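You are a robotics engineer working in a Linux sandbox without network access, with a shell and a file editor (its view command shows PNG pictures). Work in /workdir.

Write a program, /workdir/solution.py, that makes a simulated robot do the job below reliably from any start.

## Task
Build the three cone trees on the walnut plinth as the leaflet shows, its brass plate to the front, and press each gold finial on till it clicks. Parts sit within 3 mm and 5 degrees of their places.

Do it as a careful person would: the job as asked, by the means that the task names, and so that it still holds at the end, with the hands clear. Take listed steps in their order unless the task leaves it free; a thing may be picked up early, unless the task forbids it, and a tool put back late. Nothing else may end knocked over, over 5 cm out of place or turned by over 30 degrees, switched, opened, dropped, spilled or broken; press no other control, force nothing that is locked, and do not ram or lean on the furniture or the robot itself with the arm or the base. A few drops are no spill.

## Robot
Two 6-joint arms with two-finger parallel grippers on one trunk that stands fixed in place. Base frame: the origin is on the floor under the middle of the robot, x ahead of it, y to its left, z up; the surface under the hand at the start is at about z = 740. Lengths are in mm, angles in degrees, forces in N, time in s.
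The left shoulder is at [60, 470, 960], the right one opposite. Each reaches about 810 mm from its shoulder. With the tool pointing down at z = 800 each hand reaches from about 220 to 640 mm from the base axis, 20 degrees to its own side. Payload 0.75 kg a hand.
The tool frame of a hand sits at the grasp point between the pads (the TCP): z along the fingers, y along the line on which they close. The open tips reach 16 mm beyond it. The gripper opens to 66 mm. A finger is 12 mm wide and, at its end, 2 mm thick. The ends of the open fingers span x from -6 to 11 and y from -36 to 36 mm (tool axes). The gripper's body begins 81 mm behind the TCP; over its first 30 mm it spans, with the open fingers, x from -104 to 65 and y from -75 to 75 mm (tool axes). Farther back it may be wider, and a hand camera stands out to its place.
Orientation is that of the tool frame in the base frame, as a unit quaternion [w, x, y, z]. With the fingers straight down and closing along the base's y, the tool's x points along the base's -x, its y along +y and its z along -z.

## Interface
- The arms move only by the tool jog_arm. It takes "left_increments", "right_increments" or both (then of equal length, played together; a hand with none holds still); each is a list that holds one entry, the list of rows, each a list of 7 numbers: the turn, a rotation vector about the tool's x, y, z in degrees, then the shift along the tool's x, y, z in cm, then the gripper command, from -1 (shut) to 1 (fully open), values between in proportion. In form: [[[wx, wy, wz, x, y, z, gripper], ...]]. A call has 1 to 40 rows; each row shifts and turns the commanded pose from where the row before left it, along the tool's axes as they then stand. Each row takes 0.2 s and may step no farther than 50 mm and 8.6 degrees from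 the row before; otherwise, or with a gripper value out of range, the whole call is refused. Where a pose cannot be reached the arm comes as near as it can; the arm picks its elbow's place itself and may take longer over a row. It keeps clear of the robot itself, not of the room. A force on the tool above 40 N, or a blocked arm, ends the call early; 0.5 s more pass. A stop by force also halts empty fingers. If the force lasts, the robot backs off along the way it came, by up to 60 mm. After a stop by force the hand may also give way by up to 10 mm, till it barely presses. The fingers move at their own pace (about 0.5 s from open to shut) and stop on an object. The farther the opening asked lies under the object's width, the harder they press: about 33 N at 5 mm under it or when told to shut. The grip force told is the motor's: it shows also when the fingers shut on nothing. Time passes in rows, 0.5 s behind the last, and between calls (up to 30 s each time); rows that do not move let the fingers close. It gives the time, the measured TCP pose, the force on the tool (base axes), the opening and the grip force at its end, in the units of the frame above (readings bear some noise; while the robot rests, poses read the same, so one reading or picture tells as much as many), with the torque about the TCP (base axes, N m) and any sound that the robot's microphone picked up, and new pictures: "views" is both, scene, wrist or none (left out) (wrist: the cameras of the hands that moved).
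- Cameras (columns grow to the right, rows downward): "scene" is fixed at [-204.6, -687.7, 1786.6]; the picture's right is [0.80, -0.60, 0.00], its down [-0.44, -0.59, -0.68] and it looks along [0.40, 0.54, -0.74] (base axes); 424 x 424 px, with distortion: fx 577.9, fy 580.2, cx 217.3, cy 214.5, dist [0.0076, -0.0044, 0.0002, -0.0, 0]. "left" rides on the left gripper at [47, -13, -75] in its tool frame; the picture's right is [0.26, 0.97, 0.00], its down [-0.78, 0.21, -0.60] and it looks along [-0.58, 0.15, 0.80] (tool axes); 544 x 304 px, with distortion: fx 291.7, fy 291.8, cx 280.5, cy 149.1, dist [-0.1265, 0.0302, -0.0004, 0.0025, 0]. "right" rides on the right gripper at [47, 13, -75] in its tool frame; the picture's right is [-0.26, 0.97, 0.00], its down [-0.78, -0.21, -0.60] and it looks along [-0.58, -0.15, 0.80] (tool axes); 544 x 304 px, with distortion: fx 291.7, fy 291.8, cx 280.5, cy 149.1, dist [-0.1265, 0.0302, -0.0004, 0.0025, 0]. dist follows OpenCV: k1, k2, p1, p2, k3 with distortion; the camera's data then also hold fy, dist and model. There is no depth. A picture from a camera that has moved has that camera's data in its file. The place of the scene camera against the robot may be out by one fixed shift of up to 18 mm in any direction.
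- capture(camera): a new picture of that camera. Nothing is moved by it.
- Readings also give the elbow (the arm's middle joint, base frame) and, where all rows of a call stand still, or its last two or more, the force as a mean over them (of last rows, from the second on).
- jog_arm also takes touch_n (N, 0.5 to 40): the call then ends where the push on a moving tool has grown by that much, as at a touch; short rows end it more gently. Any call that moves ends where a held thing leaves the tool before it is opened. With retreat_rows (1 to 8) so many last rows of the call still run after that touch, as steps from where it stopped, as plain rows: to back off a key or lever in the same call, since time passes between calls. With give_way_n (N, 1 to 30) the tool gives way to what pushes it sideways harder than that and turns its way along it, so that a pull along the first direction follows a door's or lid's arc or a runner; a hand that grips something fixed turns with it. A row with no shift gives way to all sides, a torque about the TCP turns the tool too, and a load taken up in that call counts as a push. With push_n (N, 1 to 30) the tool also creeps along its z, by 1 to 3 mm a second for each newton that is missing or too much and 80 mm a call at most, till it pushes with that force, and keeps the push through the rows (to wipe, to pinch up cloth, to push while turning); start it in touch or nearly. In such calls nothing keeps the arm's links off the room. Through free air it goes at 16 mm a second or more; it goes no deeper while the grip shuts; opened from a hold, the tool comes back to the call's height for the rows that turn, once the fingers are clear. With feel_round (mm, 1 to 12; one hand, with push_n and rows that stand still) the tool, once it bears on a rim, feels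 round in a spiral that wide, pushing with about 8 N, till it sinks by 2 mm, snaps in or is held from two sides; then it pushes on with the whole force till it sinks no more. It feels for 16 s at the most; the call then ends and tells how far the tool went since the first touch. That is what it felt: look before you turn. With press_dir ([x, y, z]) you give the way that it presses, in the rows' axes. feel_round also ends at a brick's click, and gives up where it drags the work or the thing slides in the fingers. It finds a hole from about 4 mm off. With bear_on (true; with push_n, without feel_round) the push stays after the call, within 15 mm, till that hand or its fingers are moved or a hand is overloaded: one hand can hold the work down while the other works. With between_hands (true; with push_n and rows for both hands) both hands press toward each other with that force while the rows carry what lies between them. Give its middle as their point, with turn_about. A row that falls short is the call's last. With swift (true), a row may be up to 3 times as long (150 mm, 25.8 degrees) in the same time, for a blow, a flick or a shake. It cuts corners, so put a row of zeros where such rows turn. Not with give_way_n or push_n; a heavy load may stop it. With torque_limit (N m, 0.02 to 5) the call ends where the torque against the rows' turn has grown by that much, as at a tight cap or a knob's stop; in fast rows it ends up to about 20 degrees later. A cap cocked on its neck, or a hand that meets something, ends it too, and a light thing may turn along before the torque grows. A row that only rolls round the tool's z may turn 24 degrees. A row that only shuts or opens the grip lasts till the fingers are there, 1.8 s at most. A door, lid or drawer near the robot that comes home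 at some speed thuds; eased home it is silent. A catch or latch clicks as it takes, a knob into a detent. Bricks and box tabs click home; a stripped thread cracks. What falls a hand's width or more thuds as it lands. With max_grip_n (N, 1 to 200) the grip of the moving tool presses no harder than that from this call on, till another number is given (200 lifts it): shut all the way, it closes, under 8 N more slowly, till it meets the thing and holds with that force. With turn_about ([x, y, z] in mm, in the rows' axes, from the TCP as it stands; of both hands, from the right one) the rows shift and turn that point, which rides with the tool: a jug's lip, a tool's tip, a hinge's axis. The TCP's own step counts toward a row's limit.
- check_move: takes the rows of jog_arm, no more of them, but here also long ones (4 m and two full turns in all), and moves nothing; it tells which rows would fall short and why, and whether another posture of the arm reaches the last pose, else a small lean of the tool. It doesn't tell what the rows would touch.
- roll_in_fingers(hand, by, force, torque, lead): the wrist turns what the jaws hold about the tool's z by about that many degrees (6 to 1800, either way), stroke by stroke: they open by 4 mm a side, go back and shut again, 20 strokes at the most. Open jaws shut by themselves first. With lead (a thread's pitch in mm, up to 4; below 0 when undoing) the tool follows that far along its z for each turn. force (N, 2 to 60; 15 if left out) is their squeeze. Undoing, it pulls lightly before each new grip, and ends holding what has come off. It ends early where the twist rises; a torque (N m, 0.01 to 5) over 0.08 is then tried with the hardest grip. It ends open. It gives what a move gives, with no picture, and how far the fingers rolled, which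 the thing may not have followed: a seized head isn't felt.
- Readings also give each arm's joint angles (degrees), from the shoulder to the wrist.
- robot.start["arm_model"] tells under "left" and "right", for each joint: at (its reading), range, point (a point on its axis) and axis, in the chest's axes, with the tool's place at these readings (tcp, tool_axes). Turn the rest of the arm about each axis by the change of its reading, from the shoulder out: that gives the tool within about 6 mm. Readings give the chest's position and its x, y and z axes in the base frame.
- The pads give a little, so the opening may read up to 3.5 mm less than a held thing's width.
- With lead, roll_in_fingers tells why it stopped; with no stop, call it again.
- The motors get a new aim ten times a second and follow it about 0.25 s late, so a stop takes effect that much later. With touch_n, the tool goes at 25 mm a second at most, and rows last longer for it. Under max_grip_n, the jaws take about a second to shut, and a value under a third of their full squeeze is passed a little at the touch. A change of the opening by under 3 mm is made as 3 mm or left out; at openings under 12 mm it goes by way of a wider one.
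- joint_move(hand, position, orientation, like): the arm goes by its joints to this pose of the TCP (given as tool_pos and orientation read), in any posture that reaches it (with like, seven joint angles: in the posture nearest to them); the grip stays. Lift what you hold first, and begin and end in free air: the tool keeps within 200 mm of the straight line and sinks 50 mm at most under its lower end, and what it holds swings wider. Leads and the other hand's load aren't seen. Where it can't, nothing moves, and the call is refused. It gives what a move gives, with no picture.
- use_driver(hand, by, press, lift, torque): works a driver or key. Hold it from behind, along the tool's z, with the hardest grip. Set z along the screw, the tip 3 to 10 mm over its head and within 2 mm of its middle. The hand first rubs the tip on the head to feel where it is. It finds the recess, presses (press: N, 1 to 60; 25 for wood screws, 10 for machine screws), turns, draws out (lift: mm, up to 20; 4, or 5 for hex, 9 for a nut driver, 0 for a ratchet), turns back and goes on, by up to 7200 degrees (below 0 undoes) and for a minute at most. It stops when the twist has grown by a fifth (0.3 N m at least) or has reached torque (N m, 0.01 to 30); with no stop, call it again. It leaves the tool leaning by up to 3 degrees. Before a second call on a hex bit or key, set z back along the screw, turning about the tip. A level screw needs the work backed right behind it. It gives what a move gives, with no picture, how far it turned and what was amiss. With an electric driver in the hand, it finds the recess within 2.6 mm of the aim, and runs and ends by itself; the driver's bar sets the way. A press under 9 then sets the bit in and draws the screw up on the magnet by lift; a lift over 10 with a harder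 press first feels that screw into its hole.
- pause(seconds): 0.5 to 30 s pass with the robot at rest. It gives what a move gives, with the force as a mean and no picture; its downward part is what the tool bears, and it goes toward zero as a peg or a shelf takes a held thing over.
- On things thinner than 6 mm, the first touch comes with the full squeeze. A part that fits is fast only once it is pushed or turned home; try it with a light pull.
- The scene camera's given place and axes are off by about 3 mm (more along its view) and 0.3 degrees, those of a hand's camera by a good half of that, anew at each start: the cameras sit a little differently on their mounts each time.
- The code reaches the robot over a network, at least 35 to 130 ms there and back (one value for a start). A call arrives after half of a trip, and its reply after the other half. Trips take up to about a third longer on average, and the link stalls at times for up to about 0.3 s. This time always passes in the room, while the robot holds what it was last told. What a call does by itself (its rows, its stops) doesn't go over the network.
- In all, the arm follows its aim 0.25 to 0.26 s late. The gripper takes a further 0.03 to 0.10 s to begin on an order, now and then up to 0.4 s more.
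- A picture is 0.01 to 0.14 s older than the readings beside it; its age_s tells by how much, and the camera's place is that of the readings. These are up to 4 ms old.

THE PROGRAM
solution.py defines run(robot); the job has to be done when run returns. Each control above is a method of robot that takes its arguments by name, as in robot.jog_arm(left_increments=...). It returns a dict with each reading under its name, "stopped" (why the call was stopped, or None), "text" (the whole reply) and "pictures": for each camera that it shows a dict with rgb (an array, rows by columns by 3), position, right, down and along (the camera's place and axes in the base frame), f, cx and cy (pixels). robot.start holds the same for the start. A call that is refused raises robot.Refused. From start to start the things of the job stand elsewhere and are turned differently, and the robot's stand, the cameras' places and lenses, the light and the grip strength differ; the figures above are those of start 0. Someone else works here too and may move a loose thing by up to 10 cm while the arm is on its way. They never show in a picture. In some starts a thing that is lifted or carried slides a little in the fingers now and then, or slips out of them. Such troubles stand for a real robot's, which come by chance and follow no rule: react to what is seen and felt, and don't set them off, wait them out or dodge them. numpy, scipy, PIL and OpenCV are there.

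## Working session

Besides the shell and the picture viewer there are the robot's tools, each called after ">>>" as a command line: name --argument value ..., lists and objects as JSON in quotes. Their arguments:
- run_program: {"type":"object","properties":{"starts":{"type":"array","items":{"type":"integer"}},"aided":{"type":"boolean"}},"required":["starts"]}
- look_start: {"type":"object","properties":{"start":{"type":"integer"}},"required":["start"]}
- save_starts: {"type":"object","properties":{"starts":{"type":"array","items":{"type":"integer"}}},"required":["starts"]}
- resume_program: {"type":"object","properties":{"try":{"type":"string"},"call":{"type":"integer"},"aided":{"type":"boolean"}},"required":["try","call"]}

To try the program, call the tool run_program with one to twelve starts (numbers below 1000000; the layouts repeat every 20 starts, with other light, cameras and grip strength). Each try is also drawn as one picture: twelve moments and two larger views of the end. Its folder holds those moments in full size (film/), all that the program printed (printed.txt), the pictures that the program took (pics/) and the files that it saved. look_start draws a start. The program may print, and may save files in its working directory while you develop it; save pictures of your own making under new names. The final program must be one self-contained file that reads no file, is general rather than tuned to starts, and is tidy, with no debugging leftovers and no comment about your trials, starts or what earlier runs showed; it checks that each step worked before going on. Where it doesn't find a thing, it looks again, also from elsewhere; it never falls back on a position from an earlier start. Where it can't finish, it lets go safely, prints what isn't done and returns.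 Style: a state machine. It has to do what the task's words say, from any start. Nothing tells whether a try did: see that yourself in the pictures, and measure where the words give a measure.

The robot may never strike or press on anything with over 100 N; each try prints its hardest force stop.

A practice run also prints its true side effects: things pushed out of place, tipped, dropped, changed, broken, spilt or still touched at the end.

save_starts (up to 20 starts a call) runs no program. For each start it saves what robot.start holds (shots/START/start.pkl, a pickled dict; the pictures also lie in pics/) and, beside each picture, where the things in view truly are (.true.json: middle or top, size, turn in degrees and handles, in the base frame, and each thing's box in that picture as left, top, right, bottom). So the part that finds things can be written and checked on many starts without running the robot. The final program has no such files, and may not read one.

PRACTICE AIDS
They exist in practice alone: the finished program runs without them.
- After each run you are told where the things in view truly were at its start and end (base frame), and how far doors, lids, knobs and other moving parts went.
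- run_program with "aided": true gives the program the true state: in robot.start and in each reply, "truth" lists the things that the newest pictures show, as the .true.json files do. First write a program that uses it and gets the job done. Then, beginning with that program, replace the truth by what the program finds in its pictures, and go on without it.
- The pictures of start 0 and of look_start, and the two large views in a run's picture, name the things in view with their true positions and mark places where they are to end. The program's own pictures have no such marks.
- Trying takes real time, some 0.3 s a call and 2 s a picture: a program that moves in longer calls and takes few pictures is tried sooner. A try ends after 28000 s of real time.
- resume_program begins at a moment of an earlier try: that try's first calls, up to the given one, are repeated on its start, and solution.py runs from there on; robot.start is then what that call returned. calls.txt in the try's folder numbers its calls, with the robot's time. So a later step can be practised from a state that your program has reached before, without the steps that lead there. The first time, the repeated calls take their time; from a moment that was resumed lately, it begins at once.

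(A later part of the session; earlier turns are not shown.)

```bash
cd /workdir && grep -v "  go " runs/021_start23/log.txt | cut -c1-230 | sed 's/  */ /g' | tail -n +3 | head -130
```

```text
[48 t79 c16] choose
 == left long rod [595.3 60.9 746.2] tilt 0 -> 1 None lean 35 q [36.8 54.5 56.9 3.8 34.9 -7. ]
[48 t79 c17] approach
 fit approach d [ 0.4 0.1 -0. ] foot [595.6 60.9 746.2] tilt 0.3 sup 0.79 T[590.0, 60.0, 842.0] 0
[52 t101 c17] grasp
 grip [1.3 0. 3.6] lean 34.7 open 8.4 y off 0.4
[60 t111 c17] sight
 held 61 [1.3 0.3 3.6] lean 34.6 side -0.0 sup 0.93 open 8.4 mid [595.2 61.6 881.2] T[589.0, -9.0, 822.0] 0
 held 63 [1.3 0.2 3.6] lean 34.7 side 0.0 sup 0.82 open 8.4 mid [393. 19.3 884.8] T[387.0, 18.0, 884.0] 1
 held 65 [1.3 0.2 3.6] lean 34.8 side 0.0 sup 0.78 open 8.4 mid [382.9 -65.4 875.4] T[378.0, -67.0, 875.0] 1
 fit see_mark d [-1.3 1.2 1.6] foot [459.1 -8.7 775.6] tilt 0.0 sup 0.86 T[589.0, -9.0, 822.0] 0
[65 t116 c17] mate
 held 67 [1.3 0.3 3.6] lean 34.6 side 0.0 sup 0.88 open 8.4 mid [457.9 -7.6 884.7] T[453.0, -9.0, 884.0] 1
 sink 72 True 784:(0.4 -0.1 -0.8) 781:(-0.8 1.8 -3.3) 778:(-0.6 0.9 -3.2) 772:(0.4 0.3 0.2) 770:(0.2 0.6 -2.7)
 sink 73 True 759:(0.2 0.4 -1.4)
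 sink 74 True 755:(0.4 0.3 -2.0)
[74 t125 c17] release
 fit release d [ 0. 0.1 -0. ] foot [459.7 -8.5 753.2] tilt 0.2 sup 0.65 T[453.0, -10.0, 848.0] 0
[78 t129 c17] choose
 == right medium rod [595.7 -79.2 746. ] tilt 0 -> 2 None lean 45 q [ 42.6 53.8 66.6 -50.6 31.1 67.4]
[78 t129 c18] approach
 fit approach d [-0.4 1.2 0. ] foot [595.4 -78. 746. ] tilt 0.1 sup 0.65 T[589.0, -79.0, 832.0] 0
[82 t141 c18] grasp
 grip [1.8 0. 5.8] lean 45.2 open 8.6 y off -0.1
[90 t151 c18] sight
 held 91 [2.9 0.2 4.8] lean 41.5 side -0.2 sup 0.89 open 8.6 mid [590.3 -77.8 878. ] T[589.0, -9.0, 822.0] 0
 held 93 [2.8 0.2 4.9] lean 41.7 side 0.1 sup 0.63 open 8.6 mid [386.9 106.8 855.2] T[382.0, 107.0, 856.0] 1
 held 95 [2.9 0.2 4.8] lean 41.6 side -0.1 sup 0.96 open 8.6 mid [365.2 133.5 876.7] T[360.0, 133.0, 878.0] 0
 fit see_mark d [-2. 0.9 0.4] foot [458.3 96. 774.4] tilt 0.0 sup 0.94 T[453.0, -10.0, 848.0] 0
[95 t159 c18] mate
 held 97 [2.9 0.2 4.8] lean 41.4 side -0.1 sup 0.95 open 8.6 mid [457.6 95.3 874.8] T[453.0, 95.0, 875.0] 0
 sink 103 True 782:(1.6 -0.7 -0.1) 779:(1.3 3.1 4.1) 777:(2.0 1.2 0.8) 775:(1.4 -1.0 -1.0) 773:(0.3 -0.1 -0.8) 770:(0.4 -0.2 -0.2)
 sink 105 True 762:(0.6 -0.3 -1.2) 757:(0.2 -0.1 -0.9)
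 sink 107 True 753:(0.2 -0.3 0.4) 751:(0.3 -0.4 0.4)
[107 t169 c18] release
 fit release d [-0.4 0.4 0.1] foot [458.5 96.1 751.4] tilt 0.4 sup 0.65 T[453.0, 95.0, 838.0] 0
[111 t173 c18] choose
 == right short rod [596.2 -9.6 746. ] tilt 0 -> 0 None lean 45 q [ 35.7 62. 49.6 34.2 32. -51.6]
[111 t173 c18] approach
 fit approach d [-3.1 0.5 0.4] foot [592.9 -8.9 746.5] tilt 0.1 sup 0.53 T[588.0, -9.0, 822.0] 0
[115 t180 c19] grasp
 grip [1.6 0. 6.1] lean 44.8 open 8.6 y off -0.4
[123 t190 c19] sight
 held 124 [1.5 0.5 6.2] lean 44.8 side 0.3 sup 0.87 open 8.6 mid [591.2 -8.3 867.6] T[587.0, -9.0, 868.0] 1
 held 126 [1.5 0.5 6.1] lean 44.5 side 0.2 sup 0.81 open 8.6 mid [ 386.5 -137.7 861.9] T[381.0, -139.0, 862.0] 2
 held 128 [1.6 0.4 6.1] lean 44.7 side 0.2 sup 0.87 open 8.6 mid [385. -87.9 850.7] T[380.0, -89.0, 851.0] 1
 fit see_mark d [-1. 1. 0.7] foot [ 459.3 -113.8 774.7] tilt 0.0 sup 0.91 T[380.0, -89.0, 851.0] 1
[128 t198 c19] mate
 held 130 [1.5 0.4 6.1] lean 44.7 side 0.1 sup 0.96 open 8.6 mid [ 457.7 -114.6 866. ] T[453.0, -115.0, 867.0] 1
 sink 138 False 783:(0.4 1.0 -0.3) 780:(0.4 0.9 -1.6) 777:(0.5 0.7 0.5) 775:(0.2 0.1 -2.1) 773:(0.8 0.8 0.7) 770:(1.7 1.6 3.2) 768:(2.0 1.7 5.7) 767:(2.1 1.8 6.3)
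 sink 146 False 778:(-1.2 -0.7 -4.6) 783:(-0.5 -2.0 -4.7) 780:(0.5 -1.1 0.0) 777:(0.3 -0.9 -1.9) 773:(0.5 -0.4 0.6) 770:(0.9 -0.2 3.1) 768:(1.1 0.1 5.5) 767:(1.3 0.2 6.1)
 sink 153 True 778:(-1.9 0.3 -4.4) 783:(-1.6 -1.2 -4.0) 780:(-2.0 -0.2 -1.8) 777:(-0.3 -0.5 -1.7) 773:(0.4 0.0 -1.6) 770:(0.5 0.3 0.8) 768:(0.2 0.3 -0.4)
 sink 154 True 760:(-0.8 0.3 -1.2)
 sink 156 True 756:(-1.1 0.2 -1.0) 753:(-0.9 0.5 -1.5)
[156 t222 c19] release
 fit release d [ 0.6 -0.3 3.2] foot [ 456. -111.5 755.3] tilt 4.8 sup 0.64 T[454.0, -115.0, 828.0] 0
[160 t226 c19] choose
 == left spool [603.5 172.5 746.4] tilt 0 -> 2 None lean 35 q [ 34.8 49.3 73.2 -36.2 34.1 60. ]
[160 t226 c20] approach
 fit approach d [-0.4 2.1 -0.2] foot [603.2 174.5 746.2] tilt 0.2 sup 0.79 T[596.0, 173.0, 763.0] 0
[164 t238 c20] grasp
 grip [-0.7 0. 6.1] lean 34.4 open 32.4 y off -1.7
[172 t248 c20] sight
 held 173 [-0. 0.5 4.7] lean 34.7 side 0.2 sup 0.67 open 32.4 mid [602. 177.4 807.2] T[595.0, 176.0, 807.0] 0
 held 175 [-0.1 0.6 4.9] lean 34.7 side 0.3 sup 0.61 open 32.4 mid [409.7 124.2 886.9] T[403.0, 123.0, 886.0] 1
 held 177 [-0.2 0.6 5.1] lean 34.9 side 0.4 sup 0.65 open 32.4 mid [443.3 40.5 930.7] T[436.0, 40.0, 930.0] 0
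 fit see_mark d [2.5 0.5 1.3] foot [460. 96.1 864.2] tilt 0.2 sup 0.57 T[436.0, 40.0, 930.0] 0
[177 t253 c21] mate
 held 179 [-0.2 0.6 5.1] lean 35.0 side 0.4 sup 0.64 open 32.4 mid [460.4 96.7 956.1] T[454.0, 96.0, 956.0] 0
 sink 185 True 932:(1.2 2.0 1.5) 929:(0.3 1.8 0.5) 927:(0.0 1.3 -0.3) 924:(-0.7 0.3 -0.3) 921:(0.4 -0.2 0.3) 919:(0.2 0.5 -0.4)
 sink 191 True 920:(0.0 -0.1 -1.3) 917:(0.2 0.3 0.7) 914:(-0.1 -0.4 -0.4) 912:(-0.3 0.4 -0.4) 909:(-0.3 0.7 -1.0) 907:(-0.2 0.1 0.1)
 sink 207 True 899:(0.6 0.0 -1.7) 891:(0.2 1.1 -1.7) 883:(0.2 0.1 -1.6) 875:(0.5 0.5 -1.8) 867:(0.4 0.2 -1.4) 859:(-0.3 0.2 -1.7) 851:(-0.5 0.2 -2.1) 843:(-0.6 0.7 -2.5) 835:(-0.8 0.5 -3.7) 827:(-0.2 0.2 -2.4) 819:(-0.4 0.2 -
 sink 208 True 774:(1.3 -0.6 0.9)
[208 t281 c21] release
 fit release d [ 0.1 -0.1 -0.5] foot [460. 95.3 774.3] tilt 0.5 sup 0.66 T[453.0, 95.0, 791.0] 0
[212 t286 c21] choose
 == left spool [378.4 168.1 746.4] tilt 0 -> 1 None lean 35 q [ 58.9 34.6 103.6 -46.4 52.7 120.5]
[212 t286 c21] approach
 fit approach d [-1. 1.9 -0.1] foot [377.3 170. 746.3] tilt 0.2 sup 0.77 T[371.0, 168.0, 763.0] 0
[215 t290 c21] grasp
 grip [3.8 0. 7.3] lean 35.1 open 32.4 y off 0.4
[220 t297 c21] sight
 held 221 [2.9 0.5 7.1] lean 35.2 side 0.2 sup 0.69 open 32.4 mid [378.3 171.4 806.9] T[372.0, 170.0, 806.0] 1
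 held 223 [2.9 0.5 7.1] lean 35.2 side 0.2 sup 0.65 open 32.4 mid [420.8 36.9 897.5] T[414.0, 37.0, 897.0] 1
 held 225 [2.9 0.6 7.2] lean 35.2 side 0.2 sup 0.68 open 32.4 mid [428.7 -53.3 951.1] T[422.0, -53.0, 950.0] 0
 fit see_mark d [ 1.1 -1.1 -0. ] foot [460.2 -9.2 884.7] tilt 0.1 sup 0.47 T[422.0, -53.0, 950.0] 0
[225 t303 c22] mate
 held 227 [2.9 0.6 7.3] lean 35.4 side 0.3 sup 0.65 open 32.4 mid [461. -9.6 976.1] T[454.0, -10.0, 976.0] 0
 sink 234 True 953:(-0.6 1.1 0.2) 950:(-0.1 0.2 0.3) 947:(0.1 0.1 1.8) 947:(-0.6 -0.2 2.0) 944:(-0.9 -0.5 1.6) 942:(1.5 1.0 0.2) 939:(-0.8 -0.3 0.7)
 sink 240 True 940:(-0.5 -0.7 -0.7) 937:(0.2 -0.2 1.5) 935:(0.2 -0.1 0.7) 933:(0.1 -0.0 -0.9) 931:(0.4 0.5 0.6) 928:(-0.2 -0.1 -2.7)
 sink 258 True 917:(0.1 1.3 -2.0) 909:(0.0 1.2 -1.7) 901:(0.6 -0.4 -1.4) 893:(-0.8 0.1 -1.8) 885:(0.5 0.4 -2.4) 877:(0.7 -0.1 -3.3) 869:(0.9 -0.0 -3.0) 861:(-0.5 0.9 -4.3) 853:(-0.1 -0.1 -3.4) 845:(0.2 0.8 -3.2) 837:(-0.1 0.8
 sink 261 True 776:(1.0 0.1 1.1) 773:(1.5 -0.3 3.2) 773:(1.5 -0.8 3.4)
[261 t334 c22] release
 fit release d [-0.4 0.6 -1.5] foot [460.5 -9. 774.5] tilt 0.5 sup 0.67 T[453.0, -9.0, 791.0] 0
[265 t339 c22] choose
 == left spool [509.5 193.3 746.2] tilt 0 -> 0 None lean 45 q [ 16.1 56.4 63.8 45.3 78.9 -122.6]
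[265 t339 c22] approach
 fit approach d [-2.6 -0.9 0.4] foot [506.8 192.3 746.6] tilt 0.2 sup 0.79 T[502.0, 194.0, 763.0] 0
[268 t345 c22] grasp
 grip [2. 0. 7.2] lean 44.7 open 32.0 y off -0.4
[276 t354 c22] sight
 held 277 [2.3 0.6 6.4] lean 45.1 side 0.3 sup 0.57 open 32.0 mid [509.5 192. 808.4] T[504.0, 192.0, 808.0] 0
 fit see_mark d [0. 0. 0.] foot [ 462.2 -116. 846.5] tilt 4.8 sup 0.00 T[453.0, -9.0, 791.0] 0
 TROUBLE 277 the tree was not seen
[277 t354 c23] recover
```

```bash
cd /workdir && wc -l src/*.py dev/wrap.py && cat build.sh
```

```text
   88 src/10_geometry.py
   92 src/20_arm.py
   32 src/25_gripper.py
   97 src/30_view.py
   83 src/35_shape.py
  115 src/37_parts.py
  114 src/40_fit.py
   44 src/42_holes.py
  126 src/44_calibrate.py
  179 src/46_find.py
  135 src/50_hand.py
  171 src/55_scene.py
   89 src/60_plan.py
   87 src/65_hold.py
  256 src/70_job.py
   78 dev/wrap.py
 1786 total
#!/bin/bash
cd /workdir; cat src/*.py > solution.py; [ "$1" = final ] || cat dev/wrap.py >> solution.py; python3 -m py_compile solution.py && python3 -m pyflakes solution.py 2>/dev/null | head
```

```bash
cd /workdir && cat src/00*.py src/10_geometry.py src/20_arm.py src/25_gripper.py src/30_view.py 2>/dev/null
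```

```text
import copy
import dataclasses
import functools
import itertools

import numpy as np
import cv2
from scipy.optimize import least_squares
from scipy.sparse.csgraph import dijkstra
from scipy.spatial import ConvexHull
from scipy.spatial.transform import Rotation

UP = np.array([0.0, 0.0, 1.0])


# ----------------------------------------------------------------------------- geometry

def turn(vector):
    """Rotation matrix of a rotation vector in degrees."""
    return Rotation.from_rotvec(np.radians(vector)).as_matrix()


def turn_of(matrix):
    """Rotation vector, in degrees, of a rotation matrix."""
    return np.degrees(Rotation.from_matrix(matrix).as_rotvec())


def about(axis, degrees):
    """Rotation matrices about a coordinate axis (0, 1 or 2)."""
    a = np.radians(np.asarray(degrees, float))
    i, j = (axis + 1) % 3, (axis + 2) % 3
    m = np.zeros(a.shape + (3, 3))
    m[..., axis, axis] = 1
    m[..., i, i] = m[..., j, j] = np.cos(a)
    m[..., j, i] = np.sin(a)
    m[..., i, j] = -np.sin(a)
    return m


def unit(v):
    return v / (np.linalg.norm(v, axis=-1, keepdims=True) + 1e-12)


def angle_between(a, b):
    return float(np.degrees(np.arccos(np.clip(unit(a) @ unit(b), -1, 1))))


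def frame_of(axis):
    """A rotation whose z is the given axis."""
    x = np.cross([0.0, 1.0, 0.0], axis) if abs(axis[1]) < 0.9 else np.cross(axis, UP)
    x = unit(x)
    return np.column_stack([x, np.cross(axis, x), axis])


def heading(degrees):
    a = np.radians(degrees)
    return np.stack([np.cos(a), np.sin(a), np.zeros_like(a)], -1)


def attitude(azimuth, lean):
    """Tool pointing down, then leant by `lean` so that the fingers point toward `azimuth`."""
    return about(2, azimuth) @ about(1, 180.0 - np.asarray(lean, float))


class Solid:
    """A convex body, given by its corners."""

    def __init__(self, corners):
        hull = ConvexHull(np.asarray(corners, float))
        self.corners = hull.points[hull.vertices]
        self.planes = np.unique(np.round(hull.equations, 5), axis=0)

    def distance(self, points):
        """Signed distance of points, never overestimated."""
        return (points @ self.planes[:, :3].T + self.planes[:, 3]).max(-1)

    def blocks(self, eye, points, grow=0.0):
        """Which of the sight lines from eye to the points pass through the body."""
        start = self.planes[:, :3] @ eye + self.planes[:, 3] - grow
        rate = (points - eye) @ self.planes[:, :3].T
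        t = -start / np.where(np.abs(rate) < 1e-9, 1e-9, rate)
        enter = np.where(rate < 0, t, 0.0).max(-1)
        leave = np.where(rate >= 0, t, 1.0).min(-1)
        return np.maximum(enter, 0.0) < np.minimum(leave, 1.0)


def box(xs, ys, zs):
    return np.array([[x, y, z] for x in xs for y in ys for z in zs], float)


# ----------------------------------------------------------------------------- the arms

UPPER_ARM = np.array([59.55, 0.0, 300.0])
FOREARM = 300.0
WRIST_TO_TCP = 199.7
JOINT_LOW = np.array([-150.0, -95.0, 14.0, -115.0, 16.0, -168.0])
JOINT_HIGH = np.array([150.0, 66.0, 160.0, 115.0, 118.0, 168.0])
JOINT_LEVERS = np.array([9.0, 9.0, 7.0, 3.5, 4.0, 2.5])
# What a calibration holds: joint offsets, shift and tilt of the shoulder, turn and shift of
# the camera on its mount, and the sag of the wrist under the gripper's weight.
CAL_START = np.array([0.0] * 17 + [0.3])
CAL_SPREAD = np.array([1, .5, .5, 3, 2, 3, 5, 5, 8, .3, .3, .15, .15, .15, 1.3, 1.3, 1.3, .15])


class Kinematics:
    """One arm: where its motors say the tool is, and where it truly is once calibrated."""

    def __init__(self, side):
        self.side = side
        self.shoulder = np.array([60.0, -470.0 * side, 960.0])
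        self.cal = CAL_START.copy()
        self.mount = None

    def chain(self, q):
        """Elbow, wrist, forearm frame and tool rotation for joint angles."""
        s = self.side
        upper = about(2, s * q[..., 0]) @ about(1, q[..., 1])
        elbow = self.shoulder + upper @ UPPER_ARM
        fore = upper @ about(1, q[..., 2]) @ about(2, s * q[..., 3])
        tool = fore @ about(1, q[..., 4]) @ about(2, s * q[..., 5])
        return elbow, elbow + FOREARM * fore[..., 2], fore, tool

    def read_pose(self, q):
        _, wrist, _, tool = self.chain(q)
        return tool, wrist + WRIST_TO_TCP * tool[..., 2]

    def read_joints(self, rot, pos):
        """Inverse of read_pose; NaN where the pose is out of reach."""
        w = pos - WRIST_TO_TCP * rot[..., 2] - self.shoulder
        d, a, b = np.linalg.norm(w, axis=-1), np.linalg.norm(UPPER_ARM), FOREARM
        azimuth = np.degrees(np.arctan2(w[..., 1], w[..., 0]))
        slope = np.degrees(np.arctan2(np.hypot(w[..., 0], w[..., 1]), w[..., 2]))
        with np.errstate(invalid="ignore"):
            upper = slope - np.degrees(np.arccos((a * a + d * d - b * b) / (2 * a * d)))
            fore = slope + np.degrees(np.arccos((b * b + d * d - a * a) / (2 * b * d)))
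        upper = upper - np.degrees(np.arctan2(UPPER_ARM[0], UPPER_ARM[2]))
        m = np.swapaxes(about(2, azimuth) @ about(1, fore), -1, -2) @ rot
        roll = np.degrees(np.arctan2(m[..., 1, 2], m[..., 0, 2]))
        pitch = np.degrees(np.arccos(np.clip(m[..., 2, 2], -1, 1)))
        spin = np.degrees(np.arctan2(m[..., 2, 1], -m[..., 2, 0]))
        s = self.side
        return np.stack([s * azimuth, upper, fore - upper, s * roll, pitch, s * spin], -1)

    def joint_errors(self, q, cal):
        _, _, fore, tool = self.chain(q)
        moment = np.cross(tool @ np.array([-0.16, 0.0, 0.72]), -UP)
        axes = np.stack([self.side * fore[..., 2], fore[..., 1], self.side * tool[..., 2]], -2)
        sag = cal[17] * (axes @ moment[..., None])[..., 0]
        return cal[:6] + np.concatenate([np.zeros_like(sag), sag], -1)

    def pose(self, q, cal=None):
        """True rotation and position of the tool."""
        cal = self.cal if cal is None else cal
        rot, pos = self.read_pose(q + self.joint_errors(q, cal))
        tilt = about(0, cal[9]) @ about(1, cal[10])
        return tilt @ rot, (pos - self.shoulder) @ tilt.T + self.shoulder + cal[6:9]

    def joints(self, rot, pos):
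        """Inverse of pose; NaN where the pose is out of reach or near a joint's limit."""
        tilt = about(0, self.cal[9]) @ about(1, self.cal[10])
        pos = (pos - self.shoulder - self.cal[6:9]) @ tilt + self.shoulder
        q = self.read_joints(tilt.T @ rot, pos)
        q = q - self.joint_errors(q - self.cal[:6], self.cal)
        allowed = ((q > JOINT_LOW) & (q < JOINT_HIGH)).all(-1)
        return np.where(allowed[..., None], q, np.nan)

    def lens(self, cal=None):
        """True rotation and position of the camera in the tool's axes."""
        cal = self.cal if cal is None else cal
        return self.mount[0] @ turn(cal[11:14]), self.mount[1] + cal[14:17]

    def camera(self, q, cal=None):
        """True rotation and position of the camera."""
        (rot, pos), (lens_rot, lens_pos) = self.pose(q, cal), self.lens(cal)
        return rot @ lens_rot, pos + rot @ lens_pos

    def joints_of(self, view):
        """The joint angles at which a picture was taken, from its camera's given place."""
        rot = view.rot @ self.mount[0].T
        return self.read_joints(rot, view.eye - rot @ self.mount[1])


@functools.lru_cache(maxsize=None)
def gripper_solids(opening, side):
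    """The gripper as convex bodies in the tool's axes: the fingers first, then the body."""
    half = opening / 2
    bodies = []
    for s in (1, -1):
        sections = [((-1, 8), 0, 2, 16.5), ((-8, 12), 0, 9, 0), ((-24, 25), 3.5, 29, -35), ((-29, 29), 5, 29, -50)]
        bodies.append(np.vstack([box(xs, (s * (half + a), s * (half + b)), (z,)) for xs, a, b, z in sections]))
    bodies.append(box((-22, 21), (-half - 29, half + 29), (-73, -52)))
    bodies.append(box((-25, 23), (-75, 75), (-100, -73)))
    bodies.append(box((-40, 12), (-16, 16), (-135, -85)))
    bodies.append([[x, y, z] for x, z in ((-104, -96), (-64, -113), (-74, -135), (-112, -118), (-40, -135))
                   for y in (-22, 22)])
    bodies.append(box((23, 64), (13 * side - 11, 13 * side + 11), (-93, -71)))
    bodies.append(np.vstack([40 * heading(np.arange(0, 360, 45.0)) + z * UP for z in (-135, -230)]))
    return [Solid(corners) for corners in bodies]


@functools.lru_cache(maxsize=None)
def gripper_points(opening, side):
    """Points spread over the gripper's outside: those of the fingers, and those of the body."""
    solids, groups = gripper_solids(opening, side), []
    for solid in solids:
        triangles = solid.corners[ConvexHull(solid.corners).simplices]
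        shares = np.array([[a, b, 24 - a - b] for a in range(25) for b in range(25 - a)]) / 24
        points = (shares @ triangles).reshape(-1, 3)
        points = points[np.unique(np.floor(points / 10), axis=0, return_index=True)[1]]
        points = points[np.min([other.distance(points) for other in solids], 0) > -1]
        groups.append(np.vstack([solid.corners, points]))
    return np.vstack(groups[:2]), np.vstack(groups[2:])


# ----------------------------------------------------------------------------- pictures

GAMMA = 2.2


def sample(image, uv):
    """Bilinear look-up of an image at pixel positions of any shape."""
    flat = uv.reshape(-1, 2).astype(np.float32)
    count = len(flat)
    padded = np.zeros((count // 1024 + 1, 1024, 2), np.float32)
    padded.reshape(-1, 2)[:count] = flat
    out = cv2.remap(image, padded, None, cv2.INTER_LINEAR, borderMode=cv2.BORDER_REPLICATE)
    return out.reshape((-1,) + image.shape[2:])[:count].reshape(uv.shape[:-1] + image.shape[2:])


class View:
    """A picture with the place of its camera and of the grippers that may hide things in it."""

    def __init__(self, picture):
        self.rgb = np.ascontiguousarray(picture["rgb"])
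        self.size = np.array(self.rgb.shape[1::-1], float)
        self.focal = np.array([picture["f"], picture.get("fy", picture["f"])], float)
        self.centre = np.array([picture["cx"], picture["cy"]], float)
        self.dist = np.array(picture.get("dist", np.zeros(5)), float)
        axes = np.column_stack([picture["right"], picture["down"], picture["along"]])
        self.rot = Rotation.from_matrix(axes).as_matrix()
        self.eye = np.array(picture["position"], float)
        self.screens = []
        self.light = cv2.GaussianBlur((self.rgb.astype(np.float32) / 255) ** GAMMA, (0, 0), 0.6)
        self.grey = self.light.mean(2)
        self.level = cv2.GaussianBlur(self.grey, (0, 0), 2.5) + 0.012

    def pixels(self, local):
        """Pixels of points given in the camera's axes; far outside for points it cannot see."""
        z = np.maximum(local[..., 2], 1e-3)
        x, y = np.clip(local[..., 0] / z, -1.6, 1.6), np.clip(local[..., 1] / z, -1.6, 1.6)
        k1, k2, p1, p2, k3 = self.dist
        r = x * x + y * y
        gain = 1 + r * (k1 + r * (k2 + r * k3))
        u = x * gain + 2 * p1 * x * y + p2 * (r + 2 * x * x)
        v = y * gain + 2 * p2 * x * y + p1 * (r + 2 * y * y)
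        uv = np.stack([u, v], -1) * self.focal + self.centre
        return np.where(local[..., 2:] > 5, uv, -1e4)

    def project(self, points):
        return self.pixels((points - self.eye) @ self.rot)

    def rays(self, uv):
        matrix = np.array([[self.focal[0], 0, self.centre[0]], [0, self.focal[1], self.centre[1]], [0, 0, 1]])
        xy = cv2.undistortPoints(np.asarray(uv, float).reshape(-1, 1, 2), matrix, self.dist)[:, 0]
        return unit(np.column_stack([xy, np.ones(len(xy))])) @ self.rot.T

    def on_level(self, uv, height):
        """Where the pixels' rays meet a level plane."""
        rays = self.rays(uv)
        return self.eye + rays * ((height - self.eye[2]) / np.minimum(rays[:, 2], -1e-3))[:, None]

    def inside(self, uv, border=3.0):
        return ((uv >= border) & (uv <= self.size - 1 - border)).all(-1)

    def sees(self, points, border=3.0):
        """Which points lie in the picture with no gripper before them."""
        seen = self.inside(self.project(points), border)
        for rot, pos, solids in self.screens:
            eye, local = (self.eye - pos) @ rot, (points - pos) @ rot
            for solid in solids:
                seen &= ~solid.blocks(eye, local, 0.8)
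        return seen


class HandView(View):
    """A picture of a hand's camera, placed by the arm's calibration."""

    def __init__(self, picture, kin, opening):
        super().__init__(picture)
        self.kin, self.q, self.opening = kin, kin.joints_of(self), opening
        self.place()

    def place(self):
        self.rot, self.eye = self.kin.camera(self.q)
        self.tool = self.kin.pose(self.q)
        self.screens = [(*self.tool, gripper_solids(round(self.opening), self.kin.side)[:2])]

    def past(self, solid):
        """The same picture, with a body in the fingers that hides what lies behind it."""
        view = copy.copy(self)
        view.screens = self.screens + [(*self.tool, [solid])]
        return view

    def from_tool(self):
        """The same picture, placed in the tool's axes."""
        view = copy.copy(self)
        view.rot, view.eye = self.kin.lens()
        view.screens = [(np.eye(3), np.zeros(3), solids) for _, _, solids in self.screens]
        return view
```

```bash
cd /workdir && cat src/35_shape.py src/37_parts.py src/40_fit.py
```

```text
# ----------------------------------------------------------------------------- turned shapes

FAR = 30.0


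class Shape:
    """A part turned about its z axis. The profile (radius, height) runs anticlockwise."""

    GRID = 0.25

    def __init__(self, profile, smooth=()):
        self.profile = np.array(profile, float)
        self.smooth = set(smooth)
        self.radius, self.height = self.profile.max(0)
        step = np.roll(self.profile, -1, 0) - self.profile
        self.normals = unit(np.column_stack([step[:, 1], -step[:, 0]]))
        cells = np.ceil(np.array([self.radius, self.height]) / self.GRID).astype(int) + 5
        mask = np.zeros(cells[::-1], np.uint8)
        cv2.fillPoly(mask, [np.round(self.profile / self.GRID + [0, 2]).astype(np.int32)], 1)
        self.filled = cv2.erode(mask, np.ones((3, 3), np.uint8)) > 0
        self.outline = self.profile[1:-1]
        solid = np.vstack([[0, 0], self.outline, [0, self.height]])
        mask = np.ones((2 * int(self.height + 2 * FAR), 2 * int(self.radius + FAR)), np.uint8)
        cv2.fillPoly(mask, [np.round(2 * (solid + [0, FAR])).astype(np.int32)], 0)
        self.gaps = cv2.distanceTransform(mask, cv2.DIST_L2, 5) / 2

    def distance(self, radius, height):
        """How far points lie outside the shape with its bore filled in, up to FAR."""
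        rows, cols = self.gaps.shape
        return self.gaps[np.clip(2 * (height + FAR) + 0.5, 0, rows - 1).astype(int),
                         np.minimum(2 * radius + 0.5, cols - 1).astype(int)]

    def surface(self, spacing=9.0):
        """Points spread over the outside."""
        points = []
        for (r, z), (r2, z2) in zip(self.outline, np.vstack([self.outline[1:], [0, self.height]])):
            for t in np.arange(0, 1, spacing / max(np.hypot(r2 - r, z2 - z), spacing)):
                radius = r + t * (r2 - r)
                around = heading(np.linspace(0, 360, int(7 * radius / spacing) + 3, endpoint=False))
                points.append(radius * around + (z + t * (z2 - z)) * UP)
        return np.vstack(points + [self.height * UP])

    def unhidden(self, points, eye):
        """Which points of its surface the shape itself leaves in sight."""
        steps = np.arange(0.7, min(2.5 * self.radius + 15, 90), 0.9)
        walk = points[:, None] + unit(eye - points)[:, None] * steps[:, None]
        rows, cols = self.filled.shape
        r = np.minimum(np.hypot(walk[..., 0], walk[..., 1]) / self.GRID + 0.5, cols - 1).astype(int)
        z = np.clip(walk[..., 2] / self.GRID + 2.5, 0, rows - 1).astype(int)
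        return ~self.filled[z, r].any(1)

    def edges(self, eye, spacing):
        """Points, tangents and curve numbers of the rims and outlines seen from the eye."""
        reach, bearing = np.hypot(eye[0], eye[1]) + 1e-9, np.degrees(np.arctan2(eye[1], eye[0]))
        points, tangents, curves = [], [], []
        count = len(self.profile)
        for i, (r, z) in enumerate(self.profile):
            r2, z2 = self.profile[(i + 1) % count]
            if r > 0:
                n = int(np.clip(2 * np.pi * r / spacing, 16, 64))
                around = heading(bearing + (np.arange(n) + 0.5) * 360 / n)
                if i in self.smooth:
                    facing = self.normals[[i - 1, i]] @ [around @ eye - r, np.full(n, eye[2] - z)]
                    around = around[facing[0] * facing[1] < 0]
                points.append(r * around + z * UP)
                tangents.append(np.cross(UP, around))
                curves.append(np.full(len(around), i))
            nr, nz = self.normals[i]
            cosine = (r - nz * (eye[2] - z) / nr) / reach if nr > 0.05 else 2.0
            if abs(cosine) < 1:
                n = int(np.clip(np.hypot(r2 - r, z2 - z) / spacing, 1, 40))
                t = ((np.arange(n) + 0.5) / n)[:, None]
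                for k, sign in enumerate((1, -1)):
                    out = heading(bearing + sign * np.degrees(np.arccos(cosine)))
                    a, b = r * out + z * UP, r2 * out + z2 * UP
                    points.append(a + t * (b - a))
                    tangents.append(np.tile(unit(b - a), (n, 1)))
                    curves.append(np.full(n, (k + 1) * count + i))
        points, tangents, curves = map(np.concatenate, (points, tangents, curves))
        keep = self.unhidden(points, eye)
        return points[keep], tangents[keep], curves[keep]


# ----------------------------------------------------------------------------- the parts

def rod_shape(length):
    return Shape([(0, 0), (3.7, 0), (4.95, 1.3), (4.95, length - 13), (4.2, length - 12.3), (3.1, length - 12.3),
                  (3.1, length - 1.2), (2.1, length), (0, length)], smooth=(1, 2, 4, 6))


def disc_shape(radius):
    return Shape([(5.25, 0), (radius, 0), (radius, 3.2), (radius - 6, 3.2), (radius - 7.5, 8), (11, 8), (11, 20),
                  (5.25, 20)])


def cone_shape(radius, height):
    return Shape([(radius - 2, 0), (radius, 0), (8.6, height), (5.8, height)])


SPOOL = Shape([(5.3, 0.5), (17, 0), (17, 3), (15.3, 4.4), (15.3, 29.6), (17, 31), (17, 34), (5.3, 33.5)])
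COLLAR = Shape([(23, 0), (25, 0), (20.3, 20), (18.8, 20)])
FINIAL = Shape([(3.2, 0), (7, 0), (9.7, 3), (11.1, 6.5), (11.5, 10.5), (11, 14.5), (9.2, 18.3), (4.6, 23.1), (0, 30.6)],
               smooth=range(1, 8))
HOLE = Shape([(0, 0), (5.4, 0), (0, 0.01)])
TENON = Shape([(0, 0), (3.1, 0), (3.1, 9.8), (2.1, 11), (0, 11)], smooth=(1, 2))
ROD_TOP = rod_shape(60)
BALL = 11.0
BALL_SHAPE = Shape([(11.3 * np.sin(a), BALL - BALL * np.cos(a)) for a in np.linspace(0, np.pi, 9)], smooth=range(9))


@dataclasses.dataclass(eq=False)
class Kind:
    """What a part looks like, how it is held and how high above the plinth its foot belongs."""

    name: str
    role: str
    shape: Shape
    rings: tuple
    seat: float
    grip: float
    depth: float
    width: float
    opening: float
    force: float


def rod(name, length):
    return Kind(name, "rod", rod_shape(length), (), -22.0, max(44, length - 132), 7, 9.9, 32, 200)


def disc(name, radius):
    return Kind(name, "disc", disc_shape(radius), ((radius, 3), (11, 20), (5.3, 20)), 34.0, 19.5, 9, 22, 42, 200)


def cone(name, radius, height):
    rings = ((radius, 3), (8.6, height), (5.8, height))
    return Kind(name, "cone", cone_shape(radius, height), rings, 37.2, height - 22, 8, 31, 52, 12)


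def collar(cone_height):
    return Kind("collar", "collar", COLLAR, ((19, 20), (25, 3)), cone_height - 24.0, 12, 9, 51, 66, 12)


def finial(cone_height):
    return Kind("finial", "finial", FINIAL, ((11.8, 11),), cone_height + 37.5, 12, 10, 22.5, 44, 200)


SPOOL_KIND = Kind("spool", "spool", SPOOL, ((17, 34), (5.3, 34)), 0.0, 32, 8, 34, 54, 200)
# The leaflet: its steps in order, each with the trees from the robot's right to its left.
LEAFLET = [
    [rod("short rod", 151.5), rod("long rod", 191.5), rod("medium rod", 171.5)],
    [SPOOL_KIND] * 3,
    [disc("small disc", 29.5), disc("large disc", 39.5), disc("medium disc", 34.5)],
    [cone("brocade cone", 27.5, 80), cone("paisley cone", 37.5, 120), cone("striped cone", 32.5, 100)],
    [collar(80), collar(120), collar(100)],
    [finial(80), finial(120), finial(100)],
]


class Part:
    def __init__(self, kind, pose):
        self.kind, self.pose = kind, pose

    def middle(self):
        return self.pose.at(self.kind.shape.height / 2)

    def top(self):
        return self.pose.at(self.kind.shape.height)

    def surface(self):
        return self.kind.shape.surface() @ frame_of(self.pose.axis).T + self.pose.foot

    def bounds(self):
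        ends = np.array([self.pose.foot, self.top()])
        girth = self.kind.shape.radius * np.sqrt(np.maximum(1 - self.pose.axis ** 2, 0))
        return ends.min(0) - girth, ends.max(0) + girth

    def distance(self, points):
        offsets = points - self.pose.foot
        height = offsets @ self.pose.axis
        radius = np.sqrt(np.maximum((offsets ** 2).sum(-1) - height ** 2, 0))
        return self.kind.shape.distance(radius, height)


class Block:
    """A box that the hands keep away from."""

    def __init__(self, middle, size, rot=np.eye(3)):
        self.middle, self.half, self.rot = np.array(middle, float), np.array(size) / 2, rot

    def bounds(self):
        reach = np.abs(self.rot) @ self.half
        return self.middle - reach, self.middle + reach

    def distance(self, points):
        return np.linalg.norm(np.maximum(np.abs((points - self.middle) @ self.rot) - self.half, 0), axis=-1)


# ----------------------------------------------------------------------------- fitting edges

class Pose:
    """Where a turned part is: the middle of its foot, and its axis."""

    def __init__(self, foot, axis=UP):
        self.foot = np.array(foot, float)
        self.axis = unit(np.array(axis, float))

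    def at(self, height):
        return self.foot + height * self.axis

    def moved(self, rot, pos):
        return Pose(rot @ self.foot + pos, rot @ self.axis)

    def within(self, rot, pos):
        return Pose((self.foot - pos) @ rot, self.axis @ rot)

    def stepped(self, step, pivot):
        """Shifted by step[:3] and turned by step[3:] (degrees) about the point at that height."""
        axis = turn(step[3:]) @ self.axis
        return Pose(self.at(pivot) + step[:3] - pivot * axis, axis)


class Trace:
    """The picture's edges across the curves of a model."""

    def __init__(self, view, points, tangents, pivot, axis, window):
        uv = view.project(points)
        along = unit(view.project(points + 0.05 * tangents) - uv)
        across = along[:, ::-1] * [1, -1]
        shift = np.stack([((view.project(points + 0.05 * e) - uv) * across).sum(1) for e in np.eye(3)], 1) / 0.05
        self.jacobian = np.hstack([shift, np.radians(np.cross(points - pivot, shift))])
        self.swelling = (unit(np.cross(axis, np.cross(points - pivot, axis))) * shift).sum(1, keepdims=True)
        self.offsets = np.arange(-np.ceil(window), np.ceil(window) + 0.1, 0.5)
        reach = np.arange(-np.ceil(window) - 1, np.ceil(window) + 1.1, 0.5)
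        line = uv[:, None] + reach[:, None] * across[:, None]
        before, on, after = (sample(view.light, line + k * along[:, None]) for k in (-1.0, 0.0, 1.0))
        mean = (before + on + after) / 3
        slope = np.linalg.norm(mean[:, 2:] - mean[:, :-2], axis=-1)
        aslant = np.linalg.norm(after - before, axis=-1)[:, 1:-1] / 2
        contrast = np.maximum(slope - 1.3 * aslant, 0)[:, 1:-1] / sample(view.level, line[:, 2:-2])
        self.strength = contrast ** 2 / (contrast ** 2 + 0.15 ** 2)
        low, mid, high = slope[:, :-2], slope[:, 1:-1], slope[:, 2:]
        self.peaks = np.where((mid >= low) & (mid > high), self.strength, 0.0)
        self.peak_at = self.offsets + np.clip(0.25 * (high - low) / np.maximum(2 * mid - low - high, 1e-6), -0.3, 0.3)

    def scores(self, steps):
        """Summed edge strength for each trial step of the model."""
        index = np.rint((steps @ self.jacobian.T - self.offsets[0]) * 2).astype(int)
        padded = np.pad(self.strength, ((0, 0), (1, 1)))
        return padded[np.arange(len(padded)), np.clip(index + 1, 0, padded.shape[1] - 1)].sum(1)

    def pulls(self, step, sigma):
        """For each point the likeliest edge's offset, and its weight."""
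        likely = self.peaks * np.exp(-0.5 * ((self.peak_at - (self.jacobian @ step[:6])[:, None]) / sigma) ** 2)
        rows, best = np.arange(len(likely)), likely.argmax(1)
        return self.peak_at[rows, best], likely[rows, best]


def visible_edges(view, shape, pose, spacing_px=2.5):
    """The shape's edge points and tangents in the room that the view should show."""
    frame = frame_of(pose.axis)
    distance = np.linalg.norm(pose.at(shape.height / 2) - view.eye)
    points, tangents, curves = shape.edges((view.eye - pose.foot) @ frame, spacing_px * distance / view.focal[0])
    points, tangents = points @ frame.T + pose.foot, tangents @ frame.T
    keep = view.sees(points)
    return points[keep], tangents[keep], curves[keep]


def traces_of(shape, pose, views, pivot, spread):
    """A trace for each view that shows the shape, as wide as the spread calls for."""
    traces = []
    for view in views:
        middle = pose.at(shape.height / 2)
        scale = view.focal[0] / np.linalg.norm(middle - view.eye)
        if view.inside(view.project(middle), -scale * max(shape.radius, shape.height / 2)):
            points, tangents, _ = visible_edges(view, shape, pose)
            play = spread[:3].max() + np.radians(spread[3:].max()) * max(shape.radius, shape.height - pivot, pivot)
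            if len(points) >= 8:
                traces.append(Trace(view, points, tangents, pose.at(pivot), pose.axis, min(3 + 2.5 * play * scale, 80)))
    return traces


def fit_pose(shape, guess, views, spread, pivot=0.0):
    """Lays a shape on the pictures' edges. Gives its pose and the share of its edges found.

    spread is how far the guess may be off: three shifts, and three turns about the point at
    the pivot's height. Edges may all show a little outside or inside the shape."""
    spread = np.array(spread, float) + 1e-3
    traces = traces_of(shape, guess, views, pivot, spread)
    count = sum(len(trace.jacobian) for trace in traces)
    if count < 20:
        return guess, 0.0
    noise = np.random.default_rng(0).normal(size=(1200, 6)) * spread
    best = np.zeros((1, 6))
    for width in (1.2, 0.4, 0.15, 0.06):
        steps = np.vstack([best, np.resize(best, noise.shape) + width * noise])
        scores = sum(trace.scores(steps) for trace in traces) / count - 0.006 * ((steps / spread) ** 2).sum(1)
        best = steps[np.argsort(-scores)[:12]]
    total, firmness = best[0], np.append(spread, 0.15) ** -2
    for sigmas in ((2.0, 1.4, 1.0), (1.0, 0.8, 0.8)):
        traces = traces_of(shape, guess.stepped(total, pivot), views, pivot, np.zeros(6))
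        if not traces:
            return guess, 0.0
        jacobian, step = np.vstack([np.hstack([trace.jacobian, trace.swelling]) for trace in traces]), np.zeros(7)
        for sigma in sigmas:
            offsets, weights = np.hstack([trace.pulls(step, sigma) for trace in traces])
            weighed = jacobian.T * weights
            step = np.linalg.solve(weighed @ jacobian + np.diag(firmness), weighed @ offsets - firmness * [*total, 0])
        total = total + step[:6]
    return guess.stepped(total, pivot), float(weights.mean())
```

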